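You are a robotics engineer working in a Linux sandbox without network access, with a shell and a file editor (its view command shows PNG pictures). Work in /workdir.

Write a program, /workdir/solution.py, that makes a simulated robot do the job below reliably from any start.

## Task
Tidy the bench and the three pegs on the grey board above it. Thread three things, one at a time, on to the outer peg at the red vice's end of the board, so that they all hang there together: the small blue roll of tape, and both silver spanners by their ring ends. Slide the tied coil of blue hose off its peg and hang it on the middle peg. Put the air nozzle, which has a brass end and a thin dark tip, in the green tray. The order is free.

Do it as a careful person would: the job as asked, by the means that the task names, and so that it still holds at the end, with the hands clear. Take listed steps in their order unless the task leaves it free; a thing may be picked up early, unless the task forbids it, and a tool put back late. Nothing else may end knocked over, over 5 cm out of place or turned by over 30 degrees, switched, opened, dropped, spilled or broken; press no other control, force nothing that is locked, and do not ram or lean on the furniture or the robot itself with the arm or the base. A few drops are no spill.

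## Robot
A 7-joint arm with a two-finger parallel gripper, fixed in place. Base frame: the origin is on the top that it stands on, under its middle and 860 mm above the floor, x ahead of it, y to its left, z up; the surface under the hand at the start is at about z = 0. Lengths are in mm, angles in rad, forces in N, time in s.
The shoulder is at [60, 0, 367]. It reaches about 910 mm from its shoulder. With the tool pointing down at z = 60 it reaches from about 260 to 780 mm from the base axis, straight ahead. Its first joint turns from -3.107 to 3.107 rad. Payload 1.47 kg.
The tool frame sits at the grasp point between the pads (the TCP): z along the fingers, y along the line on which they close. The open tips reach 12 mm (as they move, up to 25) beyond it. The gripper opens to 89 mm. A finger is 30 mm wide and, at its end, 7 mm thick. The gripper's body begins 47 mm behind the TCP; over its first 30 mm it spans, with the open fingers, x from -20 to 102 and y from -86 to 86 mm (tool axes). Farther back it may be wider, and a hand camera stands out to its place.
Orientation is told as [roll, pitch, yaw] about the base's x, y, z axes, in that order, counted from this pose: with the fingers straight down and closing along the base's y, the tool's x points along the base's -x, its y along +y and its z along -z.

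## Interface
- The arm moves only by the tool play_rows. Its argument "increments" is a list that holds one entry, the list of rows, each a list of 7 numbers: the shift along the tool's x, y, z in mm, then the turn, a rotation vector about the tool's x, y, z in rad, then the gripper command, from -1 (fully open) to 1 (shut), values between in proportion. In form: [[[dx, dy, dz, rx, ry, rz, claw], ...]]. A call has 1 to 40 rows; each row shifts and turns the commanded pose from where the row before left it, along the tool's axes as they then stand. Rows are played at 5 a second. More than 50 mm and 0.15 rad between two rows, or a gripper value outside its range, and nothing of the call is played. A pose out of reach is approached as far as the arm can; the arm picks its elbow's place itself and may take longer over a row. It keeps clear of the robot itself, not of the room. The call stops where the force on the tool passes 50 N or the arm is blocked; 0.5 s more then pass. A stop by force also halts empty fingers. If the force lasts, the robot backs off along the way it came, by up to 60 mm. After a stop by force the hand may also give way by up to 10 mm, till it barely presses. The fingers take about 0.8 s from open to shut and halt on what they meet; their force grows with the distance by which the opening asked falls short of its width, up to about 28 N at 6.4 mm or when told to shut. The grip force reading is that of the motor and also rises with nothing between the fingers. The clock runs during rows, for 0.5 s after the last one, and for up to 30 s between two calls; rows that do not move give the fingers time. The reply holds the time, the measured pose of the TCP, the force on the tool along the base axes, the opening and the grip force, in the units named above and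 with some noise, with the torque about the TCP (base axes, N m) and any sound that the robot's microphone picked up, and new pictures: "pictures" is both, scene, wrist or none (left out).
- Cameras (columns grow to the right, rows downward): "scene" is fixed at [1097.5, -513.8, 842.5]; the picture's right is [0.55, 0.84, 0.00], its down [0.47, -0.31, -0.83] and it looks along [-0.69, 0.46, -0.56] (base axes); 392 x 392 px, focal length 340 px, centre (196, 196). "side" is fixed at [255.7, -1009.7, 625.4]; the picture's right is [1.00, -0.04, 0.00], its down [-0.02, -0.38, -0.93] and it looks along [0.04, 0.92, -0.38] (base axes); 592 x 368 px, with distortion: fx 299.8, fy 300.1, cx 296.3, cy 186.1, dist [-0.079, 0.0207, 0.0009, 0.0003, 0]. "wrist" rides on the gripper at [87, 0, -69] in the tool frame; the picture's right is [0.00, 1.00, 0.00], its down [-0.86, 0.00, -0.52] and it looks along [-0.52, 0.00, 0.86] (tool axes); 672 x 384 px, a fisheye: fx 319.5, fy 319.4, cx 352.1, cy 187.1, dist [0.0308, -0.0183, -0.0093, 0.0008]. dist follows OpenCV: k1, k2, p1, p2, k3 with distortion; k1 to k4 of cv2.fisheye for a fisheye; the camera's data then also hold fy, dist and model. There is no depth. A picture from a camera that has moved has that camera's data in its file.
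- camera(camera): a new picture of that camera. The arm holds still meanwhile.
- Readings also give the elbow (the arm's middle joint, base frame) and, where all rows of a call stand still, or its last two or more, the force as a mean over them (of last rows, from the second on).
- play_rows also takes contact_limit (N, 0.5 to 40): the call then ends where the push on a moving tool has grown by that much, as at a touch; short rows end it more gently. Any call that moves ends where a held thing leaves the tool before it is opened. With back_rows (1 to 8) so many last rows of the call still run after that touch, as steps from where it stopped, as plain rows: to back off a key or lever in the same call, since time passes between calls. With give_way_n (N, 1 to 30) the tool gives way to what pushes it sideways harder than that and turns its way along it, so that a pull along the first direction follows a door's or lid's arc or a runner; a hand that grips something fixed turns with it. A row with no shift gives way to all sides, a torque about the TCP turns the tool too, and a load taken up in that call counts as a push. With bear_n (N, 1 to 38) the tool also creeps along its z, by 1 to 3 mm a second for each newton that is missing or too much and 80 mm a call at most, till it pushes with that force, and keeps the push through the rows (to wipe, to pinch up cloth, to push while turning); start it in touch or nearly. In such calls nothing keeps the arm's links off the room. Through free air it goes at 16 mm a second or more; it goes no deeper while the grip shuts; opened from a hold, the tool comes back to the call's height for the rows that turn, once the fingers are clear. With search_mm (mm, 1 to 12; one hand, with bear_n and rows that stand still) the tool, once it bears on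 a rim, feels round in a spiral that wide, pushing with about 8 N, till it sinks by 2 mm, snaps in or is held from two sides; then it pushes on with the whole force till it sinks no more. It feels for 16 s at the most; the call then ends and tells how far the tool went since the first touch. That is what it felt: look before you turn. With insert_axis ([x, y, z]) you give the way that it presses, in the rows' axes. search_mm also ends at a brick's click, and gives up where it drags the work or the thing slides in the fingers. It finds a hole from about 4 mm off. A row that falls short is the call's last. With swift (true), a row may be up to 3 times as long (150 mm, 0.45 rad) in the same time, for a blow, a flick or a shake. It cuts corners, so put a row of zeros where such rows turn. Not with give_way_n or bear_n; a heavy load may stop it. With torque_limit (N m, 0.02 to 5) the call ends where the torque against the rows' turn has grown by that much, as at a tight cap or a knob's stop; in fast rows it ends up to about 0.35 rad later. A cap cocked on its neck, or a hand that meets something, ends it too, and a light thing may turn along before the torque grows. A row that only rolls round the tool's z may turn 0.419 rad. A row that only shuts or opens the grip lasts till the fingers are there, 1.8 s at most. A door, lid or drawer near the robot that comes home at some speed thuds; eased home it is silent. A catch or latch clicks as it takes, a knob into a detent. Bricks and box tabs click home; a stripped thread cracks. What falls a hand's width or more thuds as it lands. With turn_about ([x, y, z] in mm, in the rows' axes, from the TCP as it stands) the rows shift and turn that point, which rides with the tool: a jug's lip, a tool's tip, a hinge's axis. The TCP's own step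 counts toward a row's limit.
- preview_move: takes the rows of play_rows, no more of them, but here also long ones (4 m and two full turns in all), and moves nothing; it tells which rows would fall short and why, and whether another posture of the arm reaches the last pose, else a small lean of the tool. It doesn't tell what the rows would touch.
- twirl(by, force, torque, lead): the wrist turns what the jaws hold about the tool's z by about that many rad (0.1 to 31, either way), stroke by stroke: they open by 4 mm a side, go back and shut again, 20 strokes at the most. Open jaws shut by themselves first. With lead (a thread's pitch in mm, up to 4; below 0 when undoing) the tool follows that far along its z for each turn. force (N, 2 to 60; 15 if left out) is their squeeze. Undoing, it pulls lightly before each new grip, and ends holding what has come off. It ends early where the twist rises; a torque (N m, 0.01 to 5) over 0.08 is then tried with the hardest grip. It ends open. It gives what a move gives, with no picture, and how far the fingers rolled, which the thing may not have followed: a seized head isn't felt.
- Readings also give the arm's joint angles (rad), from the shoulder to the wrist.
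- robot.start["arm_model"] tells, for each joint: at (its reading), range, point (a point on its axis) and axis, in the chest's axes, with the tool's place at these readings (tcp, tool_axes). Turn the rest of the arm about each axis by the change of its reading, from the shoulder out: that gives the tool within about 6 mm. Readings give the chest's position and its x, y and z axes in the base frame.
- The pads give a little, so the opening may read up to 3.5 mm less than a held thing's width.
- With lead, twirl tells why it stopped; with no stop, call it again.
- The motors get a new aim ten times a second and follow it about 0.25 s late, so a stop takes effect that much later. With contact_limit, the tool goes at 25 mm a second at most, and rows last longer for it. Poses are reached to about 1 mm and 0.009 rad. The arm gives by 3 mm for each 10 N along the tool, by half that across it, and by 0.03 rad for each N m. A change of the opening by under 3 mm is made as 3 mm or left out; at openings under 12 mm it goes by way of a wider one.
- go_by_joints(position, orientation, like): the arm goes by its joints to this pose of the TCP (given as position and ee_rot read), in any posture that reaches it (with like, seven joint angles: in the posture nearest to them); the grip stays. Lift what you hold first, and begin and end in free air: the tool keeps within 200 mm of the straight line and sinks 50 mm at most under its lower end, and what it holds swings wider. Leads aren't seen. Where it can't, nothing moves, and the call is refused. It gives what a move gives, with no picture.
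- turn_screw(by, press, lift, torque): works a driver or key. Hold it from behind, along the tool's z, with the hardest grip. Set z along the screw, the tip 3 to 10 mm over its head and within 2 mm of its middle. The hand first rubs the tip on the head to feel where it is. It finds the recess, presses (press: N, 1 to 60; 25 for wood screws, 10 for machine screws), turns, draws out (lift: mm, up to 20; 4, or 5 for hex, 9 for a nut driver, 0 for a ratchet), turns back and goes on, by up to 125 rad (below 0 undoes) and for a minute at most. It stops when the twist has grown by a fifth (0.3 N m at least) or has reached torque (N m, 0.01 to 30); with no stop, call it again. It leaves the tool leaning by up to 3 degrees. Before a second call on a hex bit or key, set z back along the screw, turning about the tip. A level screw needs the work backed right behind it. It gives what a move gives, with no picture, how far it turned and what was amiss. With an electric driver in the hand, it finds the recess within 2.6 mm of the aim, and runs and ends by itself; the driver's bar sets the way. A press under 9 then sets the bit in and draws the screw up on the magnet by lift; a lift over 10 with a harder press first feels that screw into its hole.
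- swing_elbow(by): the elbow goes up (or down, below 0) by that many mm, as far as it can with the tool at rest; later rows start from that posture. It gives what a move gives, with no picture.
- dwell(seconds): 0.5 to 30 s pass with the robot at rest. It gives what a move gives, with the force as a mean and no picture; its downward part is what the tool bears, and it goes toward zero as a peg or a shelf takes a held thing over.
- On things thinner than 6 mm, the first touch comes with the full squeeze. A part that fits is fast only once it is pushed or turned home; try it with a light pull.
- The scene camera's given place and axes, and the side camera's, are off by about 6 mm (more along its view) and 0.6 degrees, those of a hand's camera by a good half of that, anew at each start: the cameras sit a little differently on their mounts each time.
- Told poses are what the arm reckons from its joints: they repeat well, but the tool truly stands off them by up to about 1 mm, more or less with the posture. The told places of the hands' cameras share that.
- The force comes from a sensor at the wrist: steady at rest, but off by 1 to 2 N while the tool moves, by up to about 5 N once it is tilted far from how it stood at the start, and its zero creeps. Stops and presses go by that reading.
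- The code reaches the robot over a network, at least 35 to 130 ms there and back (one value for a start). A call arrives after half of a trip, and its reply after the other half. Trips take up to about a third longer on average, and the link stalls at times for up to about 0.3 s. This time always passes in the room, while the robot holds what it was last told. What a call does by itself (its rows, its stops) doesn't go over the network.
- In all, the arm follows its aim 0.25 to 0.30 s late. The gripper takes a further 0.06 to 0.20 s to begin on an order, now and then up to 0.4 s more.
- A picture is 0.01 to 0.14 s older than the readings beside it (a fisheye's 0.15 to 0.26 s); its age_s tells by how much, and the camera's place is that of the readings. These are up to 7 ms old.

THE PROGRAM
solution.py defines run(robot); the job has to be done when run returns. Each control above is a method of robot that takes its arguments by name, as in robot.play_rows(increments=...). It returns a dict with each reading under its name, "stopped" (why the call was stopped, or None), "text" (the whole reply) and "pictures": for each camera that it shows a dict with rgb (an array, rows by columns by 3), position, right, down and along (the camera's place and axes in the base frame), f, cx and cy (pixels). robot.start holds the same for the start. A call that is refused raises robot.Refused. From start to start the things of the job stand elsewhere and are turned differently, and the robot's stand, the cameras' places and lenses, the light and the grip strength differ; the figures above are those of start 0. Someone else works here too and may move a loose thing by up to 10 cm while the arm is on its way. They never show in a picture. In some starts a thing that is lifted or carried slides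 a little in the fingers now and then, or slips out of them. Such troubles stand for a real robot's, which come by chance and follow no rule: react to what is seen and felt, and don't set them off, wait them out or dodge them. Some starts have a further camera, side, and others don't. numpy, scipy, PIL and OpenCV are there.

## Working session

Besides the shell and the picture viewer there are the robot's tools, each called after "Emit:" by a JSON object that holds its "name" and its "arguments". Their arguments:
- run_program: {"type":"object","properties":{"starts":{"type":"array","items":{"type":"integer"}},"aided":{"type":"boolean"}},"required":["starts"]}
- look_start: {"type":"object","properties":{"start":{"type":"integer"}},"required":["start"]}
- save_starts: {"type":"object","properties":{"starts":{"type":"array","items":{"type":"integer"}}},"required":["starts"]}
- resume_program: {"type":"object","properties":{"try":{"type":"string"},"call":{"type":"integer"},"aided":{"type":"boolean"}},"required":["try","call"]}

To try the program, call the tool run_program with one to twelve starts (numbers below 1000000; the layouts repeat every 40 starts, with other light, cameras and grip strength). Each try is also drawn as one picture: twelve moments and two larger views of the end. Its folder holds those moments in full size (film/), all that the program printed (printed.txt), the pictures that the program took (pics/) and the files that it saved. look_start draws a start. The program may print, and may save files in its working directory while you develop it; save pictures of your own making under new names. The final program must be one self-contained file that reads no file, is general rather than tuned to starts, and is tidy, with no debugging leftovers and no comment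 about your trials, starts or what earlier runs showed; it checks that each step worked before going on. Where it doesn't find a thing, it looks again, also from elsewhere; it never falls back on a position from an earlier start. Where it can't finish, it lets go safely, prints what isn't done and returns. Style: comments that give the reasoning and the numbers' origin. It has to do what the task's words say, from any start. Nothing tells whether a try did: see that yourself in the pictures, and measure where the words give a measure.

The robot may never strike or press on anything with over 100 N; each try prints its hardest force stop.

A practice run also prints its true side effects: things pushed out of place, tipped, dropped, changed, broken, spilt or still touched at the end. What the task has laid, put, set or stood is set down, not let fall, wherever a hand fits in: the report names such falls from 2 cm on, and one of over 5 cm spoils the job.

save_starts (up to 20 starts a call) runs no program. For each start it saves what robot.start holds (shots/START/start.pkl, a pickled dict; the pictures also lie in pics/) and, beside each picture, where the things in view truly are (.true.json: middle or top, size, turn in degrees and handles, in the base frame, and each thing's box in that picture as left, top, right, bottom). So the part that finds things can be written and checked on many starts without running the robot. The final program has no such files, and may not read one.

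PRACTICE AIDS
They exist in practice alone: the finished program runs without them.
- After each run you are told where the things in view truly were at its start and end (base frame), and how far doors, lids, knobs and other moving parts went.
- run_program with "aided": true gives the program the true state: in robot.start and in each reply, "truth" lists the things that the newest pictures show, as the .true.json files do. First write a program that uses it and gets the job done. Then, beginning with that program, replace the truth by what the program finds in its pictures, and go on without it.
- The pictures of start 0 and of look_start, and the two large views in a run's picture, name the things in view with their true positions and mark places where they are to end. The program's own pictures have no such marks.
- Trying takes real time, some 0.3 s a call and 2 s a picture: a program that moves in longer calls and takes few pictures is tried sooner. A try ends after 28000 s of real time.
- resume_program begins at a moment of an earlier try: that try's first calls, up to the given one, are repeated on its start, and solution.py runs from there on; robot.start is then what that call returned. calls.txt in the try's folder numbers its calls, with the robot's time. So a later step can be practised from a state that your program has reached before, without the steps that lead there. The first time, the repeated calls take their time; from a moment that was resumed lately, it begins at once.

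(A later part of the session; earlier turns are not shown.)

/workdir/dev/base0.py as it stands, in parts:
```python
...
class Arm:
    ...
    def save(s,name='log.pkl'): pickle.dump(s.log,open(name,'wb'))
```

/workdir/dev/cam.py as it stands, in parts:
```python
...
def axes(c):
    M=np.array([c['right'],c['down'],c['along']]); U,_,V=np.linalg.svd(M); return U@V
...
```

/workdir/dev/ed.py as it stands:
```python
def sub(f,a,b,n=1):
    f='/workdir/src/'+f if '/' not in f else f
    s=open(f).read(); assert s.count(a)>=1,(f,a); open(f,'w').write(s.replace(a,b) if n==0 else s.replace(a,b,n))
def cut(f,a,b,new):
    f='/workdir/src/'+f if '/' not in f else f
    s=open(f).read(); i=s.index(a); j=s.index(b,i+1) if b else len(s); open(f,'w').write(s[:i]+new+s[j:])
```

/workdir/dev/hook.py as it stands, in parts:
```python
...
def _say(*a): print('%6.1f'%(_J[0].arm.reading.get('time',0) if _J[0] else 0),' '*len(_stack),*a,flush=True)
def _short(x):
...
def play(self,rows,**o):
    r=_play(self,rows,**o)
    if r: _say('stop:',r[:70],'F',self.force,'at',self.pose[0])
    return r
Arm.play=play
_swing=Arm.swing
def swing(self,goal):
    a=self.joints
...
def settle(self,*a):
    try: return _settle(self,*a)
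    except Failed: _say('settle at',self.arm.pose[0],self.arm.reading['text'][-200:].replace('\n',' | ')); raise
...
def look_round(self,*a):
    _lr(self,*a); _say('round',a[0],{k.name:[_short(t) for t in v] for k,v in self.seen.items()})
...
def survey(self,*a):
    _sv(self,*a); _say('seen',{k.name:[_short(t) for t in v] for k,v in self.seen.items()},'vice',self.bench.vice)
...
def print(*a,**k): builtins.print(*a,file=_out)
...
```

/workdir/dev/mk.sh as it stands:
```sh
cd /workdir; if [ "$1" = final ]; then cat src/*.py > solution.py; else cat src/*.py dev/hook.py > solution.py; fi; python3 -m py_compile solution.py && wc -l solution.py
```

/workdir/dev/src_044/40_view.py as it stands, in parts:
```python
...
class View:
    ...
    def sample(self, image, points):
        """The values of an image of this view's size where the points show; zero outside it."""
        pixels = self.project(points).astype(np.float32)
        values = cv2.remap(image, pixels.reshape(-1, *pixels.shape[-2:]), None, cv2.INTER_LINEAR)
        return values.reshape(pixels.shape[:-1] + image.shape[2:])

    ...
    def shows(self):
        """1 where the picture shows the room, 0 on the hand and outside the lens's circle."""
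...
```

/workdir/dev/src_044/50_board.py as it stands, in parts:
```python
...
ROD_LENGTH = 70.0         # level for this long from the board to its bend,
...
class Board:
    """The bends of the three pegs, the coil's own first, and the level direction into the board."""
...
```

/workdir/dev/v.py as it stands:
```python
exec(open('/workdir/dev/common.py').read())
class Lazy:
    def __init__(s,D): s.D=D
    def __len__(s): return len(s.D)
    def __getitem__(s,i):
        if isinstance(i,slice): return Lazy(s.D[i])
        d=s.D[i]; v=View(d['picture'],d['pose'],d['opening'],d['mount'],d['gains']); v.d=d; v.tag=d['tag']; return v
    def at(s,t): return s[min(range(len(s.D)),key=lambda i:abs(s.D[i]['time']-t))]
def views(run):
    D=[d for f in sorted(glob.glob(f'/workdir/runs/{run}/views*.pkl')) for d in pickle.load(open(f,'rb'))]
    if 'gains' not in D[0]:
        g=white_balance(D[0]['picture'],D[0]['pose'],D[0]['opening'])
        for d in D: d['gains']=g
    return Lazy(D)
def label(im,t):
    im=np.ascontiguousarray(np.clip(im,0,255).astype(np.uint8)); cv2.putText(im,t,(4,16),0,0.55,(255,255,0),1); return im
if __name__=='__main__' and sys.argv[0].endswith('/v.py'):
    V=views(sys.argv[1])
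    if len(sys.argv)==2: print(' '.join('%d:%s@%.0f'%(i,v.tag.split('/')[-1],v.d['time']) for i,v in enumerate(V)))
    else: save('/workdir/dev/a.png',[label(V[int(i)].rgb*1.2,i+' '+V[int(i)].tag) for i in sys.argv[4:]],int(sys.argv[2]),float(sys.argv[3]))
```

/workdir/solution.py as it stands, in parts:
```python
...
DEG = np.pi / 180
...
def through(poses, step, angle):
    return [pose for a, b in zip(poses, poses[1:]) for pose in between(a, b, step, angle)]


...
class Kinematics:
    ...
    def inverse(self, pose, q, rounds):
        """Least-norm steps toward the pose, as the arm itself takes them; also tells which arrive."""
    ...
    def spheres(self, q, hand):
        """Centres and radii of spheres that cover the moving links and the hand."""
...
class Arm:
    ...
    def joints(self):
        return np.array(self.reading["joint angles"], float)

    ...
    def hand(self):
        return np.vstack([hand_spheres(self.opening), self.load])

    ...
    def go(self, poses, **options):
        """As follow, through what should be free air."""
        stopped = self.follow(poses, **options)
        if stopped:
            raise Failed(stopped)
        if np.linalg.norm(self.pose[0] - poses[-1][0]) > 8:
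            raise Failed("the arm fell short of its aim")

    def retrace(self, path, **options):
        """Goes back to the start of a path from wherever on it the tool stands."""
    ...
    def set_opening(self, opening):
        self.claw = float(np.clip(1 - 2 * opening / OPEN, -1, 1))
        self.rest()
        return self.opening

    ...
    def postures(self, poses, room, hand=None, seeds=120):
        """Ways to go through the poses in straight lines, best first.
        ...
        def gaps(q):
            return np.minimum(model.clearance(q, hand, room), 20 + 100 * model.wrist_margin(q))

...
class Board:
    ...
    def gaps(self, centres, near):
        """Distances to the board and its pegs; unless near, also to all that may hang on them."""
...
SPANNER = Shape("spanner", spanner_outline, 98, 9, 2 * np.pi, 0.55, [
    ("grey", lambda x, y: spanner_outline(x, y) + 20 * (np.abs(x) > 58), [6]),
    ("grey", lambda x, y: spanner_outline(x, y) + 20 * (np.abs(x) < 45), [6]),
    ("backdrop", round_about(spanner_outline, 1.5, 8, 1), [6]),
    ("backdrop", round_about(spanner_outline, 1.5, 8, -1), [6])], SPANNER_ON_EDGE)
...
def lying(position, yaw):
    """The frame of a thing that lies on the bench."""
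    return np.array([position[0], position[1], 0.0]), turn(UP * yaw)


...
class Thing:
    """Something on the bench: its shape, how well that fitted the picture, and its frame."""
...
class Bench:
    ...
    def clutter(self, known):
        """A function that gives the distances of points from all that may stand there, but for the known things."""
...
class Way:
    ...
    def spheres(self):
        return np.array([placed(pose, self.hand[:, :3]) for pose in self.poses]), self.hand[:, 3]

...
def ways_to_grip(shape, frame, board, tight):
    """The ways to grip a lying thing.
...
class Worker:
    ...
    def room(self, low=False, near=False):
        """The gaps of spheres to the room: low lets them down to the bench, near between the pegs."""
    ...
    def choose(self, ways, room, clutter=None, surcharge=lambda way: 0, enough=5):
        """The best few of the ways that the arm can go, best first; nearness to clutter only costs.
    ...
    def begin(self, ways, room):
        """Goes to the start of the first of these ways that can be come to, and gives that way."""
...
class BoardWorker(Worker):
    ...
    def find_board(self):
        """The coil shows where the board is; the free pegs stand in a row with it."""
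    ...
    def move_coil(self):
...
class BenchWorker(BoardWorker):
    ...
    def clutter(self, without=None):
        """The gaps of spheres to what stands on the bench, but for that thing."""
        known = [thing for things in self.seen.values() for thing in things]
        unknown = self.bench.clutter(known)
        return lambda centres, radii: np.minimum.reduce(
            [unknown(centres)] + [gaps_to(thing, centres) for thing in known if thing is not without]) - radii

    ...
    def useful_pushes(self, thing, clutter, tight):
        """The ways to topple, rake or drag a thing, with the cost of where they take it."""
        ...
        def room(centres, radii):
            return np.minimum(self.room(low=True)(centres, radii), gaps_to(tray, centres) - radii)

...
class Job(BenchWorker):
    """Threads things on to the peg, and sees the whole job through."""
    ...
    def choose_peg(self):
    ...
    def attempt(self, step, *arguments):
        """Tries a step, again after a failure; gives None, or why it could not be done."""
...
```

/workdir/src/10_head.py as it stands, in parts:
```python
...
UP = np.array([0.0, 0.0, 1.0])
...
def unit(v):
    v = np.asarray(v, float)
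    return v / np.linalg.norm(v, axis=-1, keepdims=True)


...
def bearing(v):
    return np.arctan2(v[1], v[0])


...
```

View /workdir/dev/a.png

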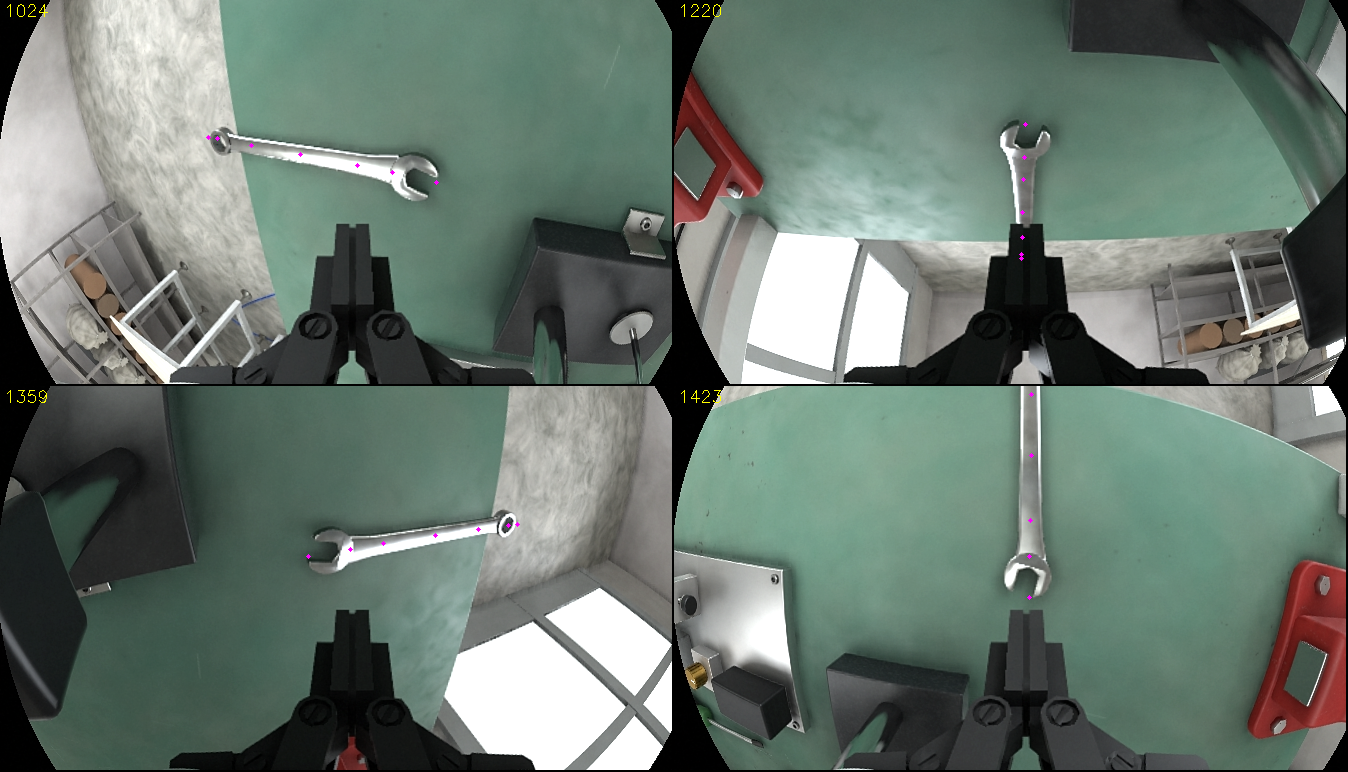

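```bash
cd /workdir; python3 - <<'E'
exec(open('dev/ed.py').read())
sub('dev/hook.py',"""    if r: _say('stop:',r[:70],'F',self.force,'at',self.pose[0])
""","""    if r: _say('stop:',r[:70],'F',self.force,'at',self.pose[0])
    if r and 'blocked' in r and _J[0].board:
        J=_J[0]; c,rr=self.model.spheres(self.joints,self.hand()); c,rr=c[0,4:19],rr[4:19]
        _say('BLOCK q',self.joints.round(2).tolist(),'plan',J.way and J.way.postures and J.way.postures[0][2].round(2).tolist(),'board',(J.board.gaps(c,False)-rr).round().astype(int).tolist(),'near',(J.board.gaps(c,True)-rr).round().astype(int).tolist(),'clutter',J.clutter()(c,rr).round().astype(int).tolist())
""")
E
cat > dev/drag.py <<'E'
# ---- probe: reach under the pegs
def work(self):
    self.find_board(); self.move_coil(); self.way=None; self.survey(lambda: len(self.seen[SPANNER]) > 1 and all(self.seen.values())); self.choose_peg()
    arm=self.arm; room=self.room(low=True); thing=Thing(SPANNER,.9,lying((704,125),43*DEG))
    self.look_round(thing.place,lambda:False); clutter=self.clutter(thing)
    for k in range(8):
        ways=list(ways_to_grip(SPANNER,thing.frame,self.board,False)) if k<4 else self.useful_pushes(thing,clutter,True)
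        try:
            ways=self.choose(ways,room,clutter); way=self.begin(ways,room); q0=arm.joints
            arm.set_opening(way.opening); arm.go(way.path[1:2],step=10,contact_limit=5)
            end=way.path[2:] if way.shift is None else way.path[2:-1]
            early=self.settle(end); q1=arm.joints; st=arm.reading['stopped']
            q=q0[None]
            for pose in through(way.path[:2]+end,30,.12): q,_=arm.model.inverse(pose,q,4)
            def g(q): c,r=arm.model.spheres(q,way.hand); c,r=c[0,4:19],r[4:19]; x=self.board.gaps(c,False)-r; y=self.board.gaps(c,True)-r; z=clutter(c,r); return 'board %.0f@%d near %.0f@%d clutter %.0f@%d'%(x.min(),x.argmin()+4,y.min(),y.argmin()+4,z.min(),z.argmin()+4)
            builtins.print(_short(way),'early %.1f'%early,st[15:70],'\n  q0',q0.round(2).tolist(),'\n  pred',q[0].round(2).tolist(),g(q),'\n  real',q1.round(2).tolist(),g(q1),'elbow',arm.reading['elbow'])
            self.blocked.append(arm.pose); arm.retrace(way.path[:2]+end,step=10); self.way=None
        except Failed as e: builtins.print('failed',e); self.attempt(lambda:None)
Job.work=work
E
cat src/*.py dev/hook.py dev/drag.py > solution.py; python3 -m py_compile solution.py
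```

```text
(no output)
```

Emit:
{"name": "run_program", "arguments": {"starts": [226], "aided": true}}

```text
start 226: the program ran to its end; ended at 475 s after 219 calls; force stops 0; side effects: none; picture: runs/048_start226/film.png
truly, at the start (base frame, mm): insulating tape middle [211.0, -93.0, 10.0], turned -162.0 degrees; right peg top [742.0, 78.0, 463.0], turned -45.0 degrees; spanner middle [250.0, -23.0, 4.0], turned -45.0 degrees; spanner middle [429.0, -143.0, 4.0], turned 120.0 degrees; tied hose coil middle [518.0, 306.0, 405.0], turned -45.0 degrees; middle peg top [629.0, 191.0, 463.0], turned -45.0 degrees; brass air nozzle middle [355.0, -180.0, 7.0], turned -62.0 degrees; green pass tray middle [133.0, -206.0, 15.0], turned -7.0 degrees
truly, at the end (base frame, mm): insulating tape middle [211.0, -93.0, 10.0], turned -162.0 degrees; right peg top [742.0, 78.0, 463.0], turned -45.0 degrees; spanner middle [250.0, -23.0, 4.0], turned -45.0 degrees; spanner middle [429.0, -143.0, 4.0], turned 120.0 degrees; tied hose coil middle [639.0, 201.0, 405.0], turned -49.0 degrees; middle peg top [629.0, 191.0, 463.0], turned -45.0 degrees; brass air nozzle middle [355.0, -180.0, 7.0], turned -62.0 degrees; green pass tray middle [133.0, -206.0, 15.0], turned -7.0 degrees; gauge plunger middle [488.0, 7.0, 125.0], slid to -0.0 (shut 0.0, open 40.0); throttle knob middle [350.0, 194.0, 41.0], turned to 90.0 degrees (shut -90.0, open 90.0); test cylinder rod middle [392.0, 259.0, 40.0], slid to 0.0 (shut 0.0, open 60.0); steel setting disc middle [313.0, 40.0, 5.0], turned -45.0 degrees; vice jaw middle [870.0, -205.0, 70.0], slid to -0.0 (shut 0.0, open 80.0); hand valve lever middle [283.0, 264.0, 94.0], turned to -20.0 degrees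 (shut -20.0, open 20.0)
truly, parts that move: gauge plunger slides from 0 (shut) to 40 (open) mm: -0 at the start, -0 to -0 on the way, -0 at the end; hand valve lever turns from -20 (shut) to 20 (open) degrees: -20 at the start, -20 to -20 on the way, -20 at the end; vice jaw slides from 0 (shut) to 80 (open) mm: -0 at the start, -0 to -0 on the way, -0 at the end; red air valve lever turns from 90 (shut) to 0 (open) degrees: 0 at the start, 0 to 0 on the way, 0 at the end; test cylinder rod slides from 0 (shut) to 60 (open) mm: 0 at the start, 0 to 0 on the way, 0 at the end; throttle knob turns from -90 (shut) to 90 (open) degrees: 90 at the start, 90 to 90 on the way, 90 at the end; vice screw bar turns from 0 (shut) to 200 (open) degrees: -0 at the start, -0 to -0 on the way, -0 at the end
he tool changed by as much as was aske 
  q0 [-0.11, 0.39, -0.29, 1.88, -1.97, -0.89, 1.24] 
  pred [-0.1, 1.19, -0.02, 1.46, -1.44, -0.59, 0.73] board 105@17 near 123@18 clutter 4@17 
  real [-0.13, 1.19, 0.02, 1.46, -1.45, -0.57, 0.71] board 109@17 near 125@18 clutter 3@17 elbow [349.0, -37.2, 426.1]
Way(3.3 cr5.2 end=[700.8 122.   29.5] z=[ 52.  48. -71.] x43 n=3) early -2.6 10: the force on the tool changed by as much as was ask 
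  q0 [-0.15, 0.39, -0.24, 1.87, -1.99, -0.88, 1.25] 
  pred [-0.14, 1.19, 0.02, 1.46, -1.46, -0.56, 0.72] board 105@17 near 123@18 clutter 4@17 
  real [-0.13, 1.19, 0.02, 1.47, -1.44, -0.56, 0.7] board 107@17 near 124@18 clutter 3@17 elbow [349.0, -36.8, 428.1]
failed stopped in row 15: the force on the tool changed by as much as was asked; the commanded pose now lies on the row's line, as far along as the tool got
Way(5.2 cr0.0 end=[650.6  27.3  34.3] z=[ 15.  14. -98.] x-47 n=4 DRAG[-20.5 -66.9]) early -10.7 16: the force on the tool changed by as much as was ask 
  q0 [-0.09, 0.06, 0.12, 2.13, 0.03, 0.7, 0.83] 
  pred [0.0, 0.88, 0.14, 1.73, 0.05, 0.38, 0.85] board 7@16 near 73@18 clutter 6@15 
  real [0.04, 0.9, 0.11, 1.72, 0.13, 0.36, 0.79] board 8@16 near 74@18 clutter -3@15 elbow [321.1, 14.9, 508.9]
Way(5.7 cr0.0 end=[713.1  50.6  34.2] z=[ 27.  26. -93.] x-47 n=4 DRAG[ 15.7 -68.2]) early -0.2 11: the force on the tool changed by as much as was ask 
  q0 [-0.01, 0.07, 0.04, 2.18, 0.28, 0.53, 0.66] 
  pred [0.03, 0.92, 0.16, 1.69, 0.42, 0.24, 0.53] board 15@16 near 65@18 clutter -8@14 
  real [0.03, 0.93, 0.16, 1.68, 0.41, 0.24, 0.53] board 14@16 near 64@18 clutter -6@14 elbow [326.0, 16.2, 500.0]
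Way(5.8 cr0.0 end=[634.5  12.3  36. ] z=[ 15.  14. -98.] x-137 n=4 DRAG[-20.5 -66.9]) early -10.1 15: the force on the tool changed by as much as was ask 
  q0 [0.18, 0.24, -0.16, 1.8, -0.06, 1.2, 2.44] 
  pred [0.08, 0.82, 0.04, 1.8, 0.28, 0.36, 2.24] board 29@16 near 95@18 clutter 1@15 
  real [0.1, 0.85, 0.03, 1.79, 0.3, 0.35, 2.23] board 29@16 near 94@18 clutter -8@15 elbow [314.0, 25.9, 521.0]
Way(4.9 cr0.5 end=[676.8  51.8  34.2] z=[ 27.  26. -93.] x133 n=4 DRAG[-20.5 -66.9]) early -0.8 12: the force on the tool changed by as much as was ask 
  q0 [-0.27, 0.18, 0.22, 1.97, 0.44, 0.88, -2.67] 
  pred [-0.0, 0.93, 0.19, 1.7, 0.35, 0.23, -2.56] board 15@16 near 65@18 clutter -5@15 
  real [-0.05, 0.94, 0.24, 1.7, 0.25, 0.21, -2.49] board 17@16 near 66@18 clutter -9@15 elbow [327.0, -1.1, 497.8]
 474.5  END views 24 cpu 59
```

```bash
cd /workdir; grep -v "carry dq\|fit_ring\|stop: stopped in row [0-9]*: the force\|spot" runs/047_start224/log.txt | awk '$1>190 && $1<1100' | sed -e "s/{'spanner'.*'nozzle'/nozzle/; s/'tray'.*//" | cut -c1-150 | head -64; echo; grep "hanging\|> hang\|thread(\|stop.*\[5[67]" runs/047_start229/log.txt | cut -c1-150
```

```text
 222.8    round [ 770.7 -103.5    0. ] nozzle: ['0.97 [ 772.4 -103.7]/-145'], 
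 239.9    begin() = Way(4.8 cr0.3 end=[ 662.9 -125.5   44.2] z=[ 21. -31. -93.] x125 n=4 DRAG[-69.8  -5.5]) 
 254.5    > push(nozzle Way(4.8 cr0.3 end=[ 662.8 -135.9   44.2] z=[ 24. -29. -93.] x129 n=4 DRAG[-69.8  -5.5]))
 260.8     settle([[ 731.9 -124.4   44.2]/129]) = -4.94 
 294.5     round [ 700.3 -110.3    0. ] nozzle: ['0.87 [ 767.8 -113.6]/-139'], 
 315.0    begin() = Way(4.2 cr0.9 end=[ 678.  -133.2   44.2] z=[ 25. -28. -93.] x131 n=4 DRAG[-68.7 -13.4]) 
 329.6    > push(nozzle Way(4.2 cr0.9 end=[ 675.5 -132.3   44.2] z=[ 24. -29. -93.] x130 n=4 DRAG[-68.7 -13.4]))
 336.5     settle([[ 744.5 -120.1   44.2]/130]) = -7.04 
 370.2     round [ 697.  -127.7    0. ] nozzle: ['0.73 [ 753.4 -132. ]/-137'], 
 390.8    begin() = Way(4.4 cr0.0 end=[ 649.5 -133.8   44.2] z=[ 26. -27. -93.] x133 n=4 DRAG[-67.   20.3]) 
 404.1    > push(nozzle Way(4.4 cr0.0 end=[ 648.8 -130.8   44.2] z=[ 25. -28. -93.] x131 n=4 DRAG[-67.   20.3]))
 410.4     settle([[ 714.9 -153.6   44.2]/131]) = -4.94 
 459.8     round [ 685.6 -112.7    0. ] nozzle: [], 
 469.1    round [ 753.6 -133.6    0. ] nozzle: ['0.66 [ 755.5 -135.5]/-133'], 
 489.6    begin() = Way(4.9 cr0.0 end=[ 653.  -179.9   44.2] z=[ 27. -26. -93.] x137 n=4 DRAG[-67.  -20.1]) 
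 504.2    > push(nozzle Way(4.9 cr0.0 end=[ 650.5 -176.9   44.2] z=[ 26. -27. -93.] x135 n=4 DRAG[-67.  -20.1]))
 510.6     settle([[ 718.2 -159.2   44.2]/135]) = -4.64 
 544.6     round [ 687.5 -156.3    0. ] nozzle: ['0.75 [ 748.5 -140.2]/-127'], 
 544.6   ! take(nozzle ) Failed('the nozzle cannot be gripped as it has to be')
 544.6  ! tidy_nozzle() Failed('the nozzle cannot be gripped as it has to be')
 544.6  > tidy_nozzle()
 544.6   > take(nozzle )
 565.7    begin() = Way(4.3 cr0.8 end=[ 673.4 -108.1   44.2] z=[ 30. -23. -93.] x143 n=4 DRAG[-55.6  42.5]) 
 580.2    > push(nozzle Way(4.3 cr0.8 end=[ 671.4 -109.9   44.2] z=[ 30. -23. -93.] x143 n=4 DRAG[-55.6  42.5]))
 587.1     settle([[ 727.2 -152.1   44.2]/143]) = -6.54 
 619.8     round [690.9 -99.2   0. ] nozzle: ['0.79 [ 746.6 -139.5]/-127'], 
 641.3    begin() = Way(4.4 cr0.0 end=[ 644.7 -159.8   44.2] z=[ 30. -22. -93.] x143 n=4 DRAG[-69.5   8. ]) 
 654.7    > push(nozzle Way(4.4 cr0.0 end=[ 643.4 -158.9   44.2] z=[ 30. -23. -93.] x143 n=4 DRAG[-69.5   8. ]))
 661.0     settle([[ 712.8 -168.    44.2]/143]) = -4.74 
 693.1     round [ 676.  -132.3    0. ] nozzle: ['0.87 [ 740.5 -139.6]/-119'], 
 709.6    begin() = Way(4.5 cr4.5 end=[ 642.1 -172.8   41.2] z=[ 33. -18. -93.] x61 n=4 DRAG[-70.  -1.]) 
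 722.0    > push(nozzle Way(4.5 cr4.5 end=[ 640.3 -176.4   41.2] z=[ 33. -18. -93.] x61 n=4 DRAG[-70.  -1.]))
 728.1     settle([[ 710.3 -174.8   41.2]/61]) = -1.35 
 754.4     round [ 668.5 -143.4    0. ] nozzle: ['0.88 [ 736.5 -140.6]/-114'], 
 772.1    begin() = Way(4.5 cr3.5 end=[ 647.1 -147.4   41.2] z=[ 34. -15. -93.] x66 n=4 DRAG[-64.2  28. ]) 
 784.4    > push(nozzle Way(4.5 cr3.5 end=[ 645.7 -152.3   41.2] z=[ 35. -14. -93.] x67 n=4 DRAG[-64.2  28. ]))
 790.6     settle([[ 710.3 -179.3   41.2]/67]) = -1.35 
 798.0    ! push(nozzle Way(4.5 cr3.5 end=[ 645.7 -152.3   41.2] z=[ 35. -14. -93.] x67 n=4 DRAG[-64.2  28. ])) Failed('the arm fell short of its aim'
 798.0   ! take(nozzle ) Failed('the arm fell short of its aim')
 798.0  ! tidy_nozzle() Failed('the arm fell short of its aim')
 798.0  > recover()
 814.0  > tidy_nozzle()
 814.0   > take(nozzle )
 827.2    begin() = Way(4.5 cr0.0 end=[ 640.8 -188.2   44.2] z=[ 35. -14. -93.] x157 n=4 DRAG[-69.4  -8.8]) 
 836.1    begin() = Way(4.8 cr0.0 end=[ 656.4 -119.    44.2] z=[ 35. -13. -93.] x160 n=4 DRAG[-44.6  53.9]) 
 849.6    > push(nozzle Way(4.8 cr0.0 end=[ 656.7 -119.5   44.2] z=[ 35. -13. -93.] x160 n=4 DRAG[-44.6  53.9]))
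 855.9     settle([[ 701.5 -173.3   44.2]/160]) = -3.24 
 889.8     round [680.  -83.1   0. ] nozzle: ['0.99 [ 719.7 -117.3]/-101'], 
 909.4    begin() = Way(4.1 cr0.0 end=[643.6 -94.2  41.2] z=[ 37.  -7. -93.] x79 n=4 DRAG[-68.7  13.5]) 
 921.6    > push(nozzle Way(4.1 cr0.0 end=[642.8 -98.6  41.2] z=[ 37.  -7. -93.] x80 n=4 DRAG[-68.7  13.5]))
 928.5     settle([[ 711.6 -111.2   41.2]/80]) = -5.65 
 954.9     round [ 650.5 -107.3    0. ] nozzle: ['0.98 [ 720.9 -117.5]/-103'], 
 973.6    begin() = Way(4.1 cr0.0 end=[645.8 -91.3  41.2] z=[ 36.  -9. -93.] x-103 n=4 DRAG[-68.1  16.3]) 
 986.0    > push(nozzle Way(4.1 cr0.0 end=[646.9 -90.9  41.2] z=[ 36.  -9. -93.] x-104 n=4 DRAG[-68.1  16.3]))
 992.5     settle([[ 714.8 -107.9   41.2]/-104]) = -4.65 
1020.5     round [ 653.6 -101.6    0. ] nozzle: ['0.98 [ 715.6 -116.3]/-106'], 
1036.8    begin() = Way(3.0 cr0.1 end=[ 713.5 -115.3   29.3] z=[  2. -26. -97.] x-86 n=3) 
1056.2    settle([[ 714.  -116.    29.3]/-85] 1.79) = 0.10 
1063.5    grip nozzle True w 13.3 f 27.7 moved [-0.2 -1.  -0.1] [ 0. -0. -1.]
1073.1   begin() = Way(0.0 cr0.0 end=[ 426.1 -457.5   32.3] z=[-20. -17. -97.] x-140 n=3) 
1086.2   grip nozzle True w 13.3 f 28.3 moved [-0.8 -0.1 -0.2] [-0.  -0.   0.9]
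1091.7   settle([[ 424.6 -459.3   32.3]/-141]) = 0.91 

 297.4  > hang(spanner 1)
 357.0  > hang(spanner 1)
 408.9   > thread(52.50)
 443.4    stop: stopped in row 8: the force on the tool changed by as much as was aske F [1.3 1.  0.9] at [570.3 580.4 400.2]
 466.0   spanners_hanging() = 1 
 466.0   tape_hanging() = 0 
 466.0  > hang(spanner 2)
 510.1   > thread(39.50)
 551.7    stop: stopped in row 8: the force on the tool changed by as much as was aske F [0.9 1.1 1.1] at [570.6 567.5 404. ]
 572.4   spanners_hanging() = 2 
 572.4   tape_hanging() = 0 
 572.4  > hang(tape 1)
 616.1   > thread(21.50)
 661.0    stop: stopped in row 7: the force on the tool changed by as much as was aske F [1.2 1.  0.8] at [570.  558.9 455.2]
 682.4   spanners_hanging() = 1 
 682.4   tape_hanging() = 1 
 687.9   spanners_hanging() = 1 
 687.9   tape_hanging() = 1 
 722.7  > hang(spanner 1)
 738.8   spanners_hanging() = 1 
 738.8   tape_hanging() = 1 
 738.8  > hang(spanner 2)
1179.6  > hang(tape 1)
```

```bash
cd /workdir; cat > dev/e.py <<'E'
exec(open('/workdir/dev/v.py').read())
V=views('047_start229'); ims=[]
for t in (572.4,682.4,687.9):
    v=V.at(t); B=Board(*v.d['board']); bend,into=B.bends[2],B.into
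    middle = bend + into * ROD_LENGTH / 2
    steps, drops = np.arange(-42.0, 42, 0.25), np.arange(-20.0, 190, .5)
    points = middle + steps[:, None] * unit(np.cross(middle - v.position, UP)) - drops[:, None, None] * UP
    ims.append(label(np.dstack([v.sample(v.rgb[...,c].astype(np.float32),points) for c in range(3)])*1.2,str(t)))
save('dev/a.png',ims,3,1)
E
python3 dev/e.py
```

```text
(no output)
```

View /workdir/dev/a.png

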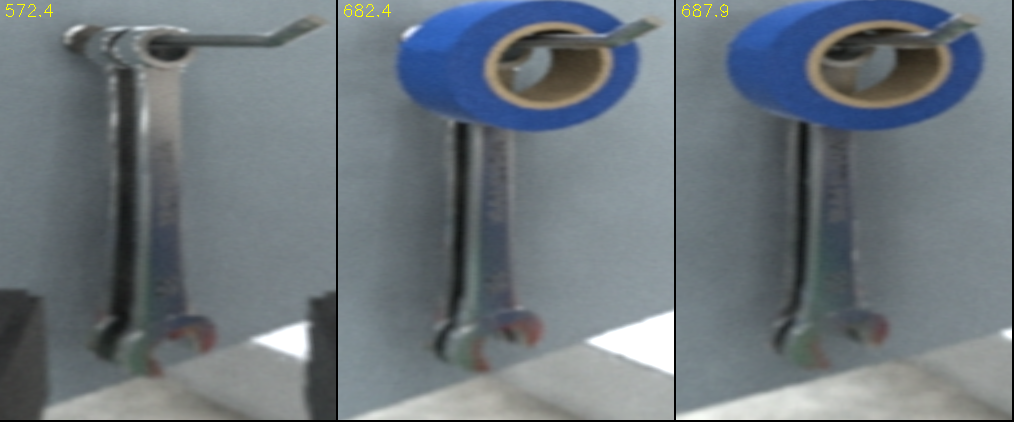

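```bash
cd /workdir; cat > dev/e.py <<'E'
exec(open('/workdir/dev/v.py').read())
import re
def span(view,bend,into):
    middle = bend + into * ROD_LENGTH / 2
    steps, drops = np.arange(-42.0, 42, 0.5), np.arange(58.0, 112, 1.5)
    points = middle + steps[:, None] * unit(np.cross(middle - view.position, UP)) - drops[:, None, None] * UP
    image = ndimage.uniform_filter1d(view.sample(cv2.GaussianBlur(np.log(view.rgb + 12), (0, 0), 0.7), points), 5, 0)
    shown = view.sample(view.shows(), points)[:, 3:]
    g=(np.linalg.norm(image[:, 3:] - image[:, :-3], axis=-1) * shown).sum(0)/np.maximum(shown.sum(0), 12)
    return [np.ptp(steps[3:][g>t]) if (g>t).any() else 0 for t in (.14,.11,.09)]
R=[]
for d in sorted(glob.glob('/workdir/runs/04[47]_*')+glob.glob('/workdir/runs/035_*')):
    run=d.split('/')[-1]; L=open(d+'/log.txt').read().splitlines(); V=views(run)
    for l in L:
        if 'spanners_hanging' in l:
            t=float(l[:6]); v=V.at(t)
            if abs(v.d['time']-t)>1: continue
            B=Board(*v.d['board']); k=min((0,2),key=lambda k:np.linalg.norm(np.cross(B.bends[k]-v.position,v.axes[:,2])))
            a=(bearing(B.bends[k]+30*B.into-v.position)-bearing(B.into)+np.pi)%(2*np.pi)-np.pi
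            R.append((*span(v,B.bends[k],B.into),int(l.split('=')[1]),run[4:],t,round(a/DEG)))
R.sort(); from collections import Counter
for j in range(3): print(sorted(Counter(r[j] for r in R).items()).__repr__().replace('np.float64',''))
print([r for r in R if 13.4<r[0]<19].__repr__().replace('np.float64',''))
E
python3 dev/e.py
```

```text
Traceback (most recent call last):
  File "/workdir/dev/e.py", line 13, in <module>
    run=d.split('/')[-1]; L=open(d+'/log.txt').read().splitlines(); V=views(run)
                                                                      ~~~~~^^^^^
  File "<string>", line 11, in views
IndexError: list index out of range
```

```bash
cd /workdir; df -h . | tail -1; sed -i "s|    run=d.split('/')\[-1\]; L=|    if not glob.glob(d+'/views*'): continue\n    run=d.split('/')[-1]; L=|" dev/e.py; python3 dev/e.py
```

```text
/dev/vda        252G  5.6G   76G   7% /
[(0, 45), ((3.0), 1), ((10.0), 2), ((11.0), 1), ((11.5), 2), ((12.0), 7), ((12.5), 6), ((13.0), 4), ((13.5), 3), ((14.5), 1), ((15.5), 2), ((16.0), 3), ((16.5), 3), ((17.0), 1), ((17.5), 2), ((18.0), 3), ((19.0), 3), ((19.5), 4), ((20.0), 3), ((20.5), 5), ((21.0), 20), ((21.5), 9), ((22.0), 8), ((22.5), 4)]
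[(0, 45), ((7.5), 1), ((10.0), 1), ((10.5), 1), ((11.5), 1), ((12.5), 5), ((13.0), 2), ((13.5), 4), ((14.0), 2), ((14.5), 1), ((16.0), 2), ((16.5), 2), ((17.0), 3), ((17.5), 1), ((18.5), 4), ((19.0), 7), ((19.5), 3), ((20.0), 4), ((20.5), 4), ((21.0), 10), ((21.5), 17), ((22.0), 10), ((22.5), 8), ((23.0), 3), ((26.0), 1)]
[(0, 45), ((8.0), 1), ((11.0), 1), ((12.5), 3), ((13.0), 3), ((13.5), 4), ((14.0), 3), ((15.5), 1), ((16.0), 1), ((17.0), 1), ((17.5), 4), ((18.0), 1), ((18.5), 2), ((19.0), 1), ((19.5), 3), ((20.0), 6), ((20.5), 6), ((21.0), 1), ((21.5), 9), ((22.0), 13), ((22.5), 9), ((24.0), 1), ((25.0), 1), ((26.5), 3), ((27.0), 2), ((27.5), 1), ((28.0), 4), ((28.5), 4), ((29.5), 6), ((30.0), 2)]
[((13.5), (13.5), (21.5), 1, 'start217', 413.7, -34), ((13.5), (14.0), (14.0), 1, 'start227', 571.6, 43), ((13.5), (14.0), (14.0), 1, 'start230', 410.8, 34), ((14.5), (14.5), (15.5), 1, 'start235', 448.6, -34), ((15.5), (16.0), (24.0), 1, 'start229', 687.9, -34), ((15.5), (16.5), (17.5), 1, 'start229', 682.4, -42), ((16.0), (16.0), (16.0), 1, 'start230', 678.1, -42), ((16.0), (17.0), (17.5), 1, 'start229', 738.8, -41), ((16.0), (18.5), (18.5), 1, 'start230', 617.7, -42), ((16.5), (16.5), (18.0), 2, 'start235', 643.4, -42), ((16.5), (17.0), (17.0), 2, 'start235', 690.4, -42), ((16.5), (17.5), (17.5), 2, 'start235', 555.6, -42), ((17.0), (17.0), (17.5), 2, 'start230', 521.0, -42), ((17.5), (18.5), (18.5), 2, 'start230', 632.7, 34), ((17.5), (18.5), (19.0), 2, 'start230', 697.4, 34), ((18.0), (18.5), (19.5), 2, 'start221', 442.2, -42), ((18.0), (19.0), (19.5), 2, 'start229', 572.4, -41), ((18.0), (19.0), (20.5), 2, 'start217', 411.5, -42)]
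```

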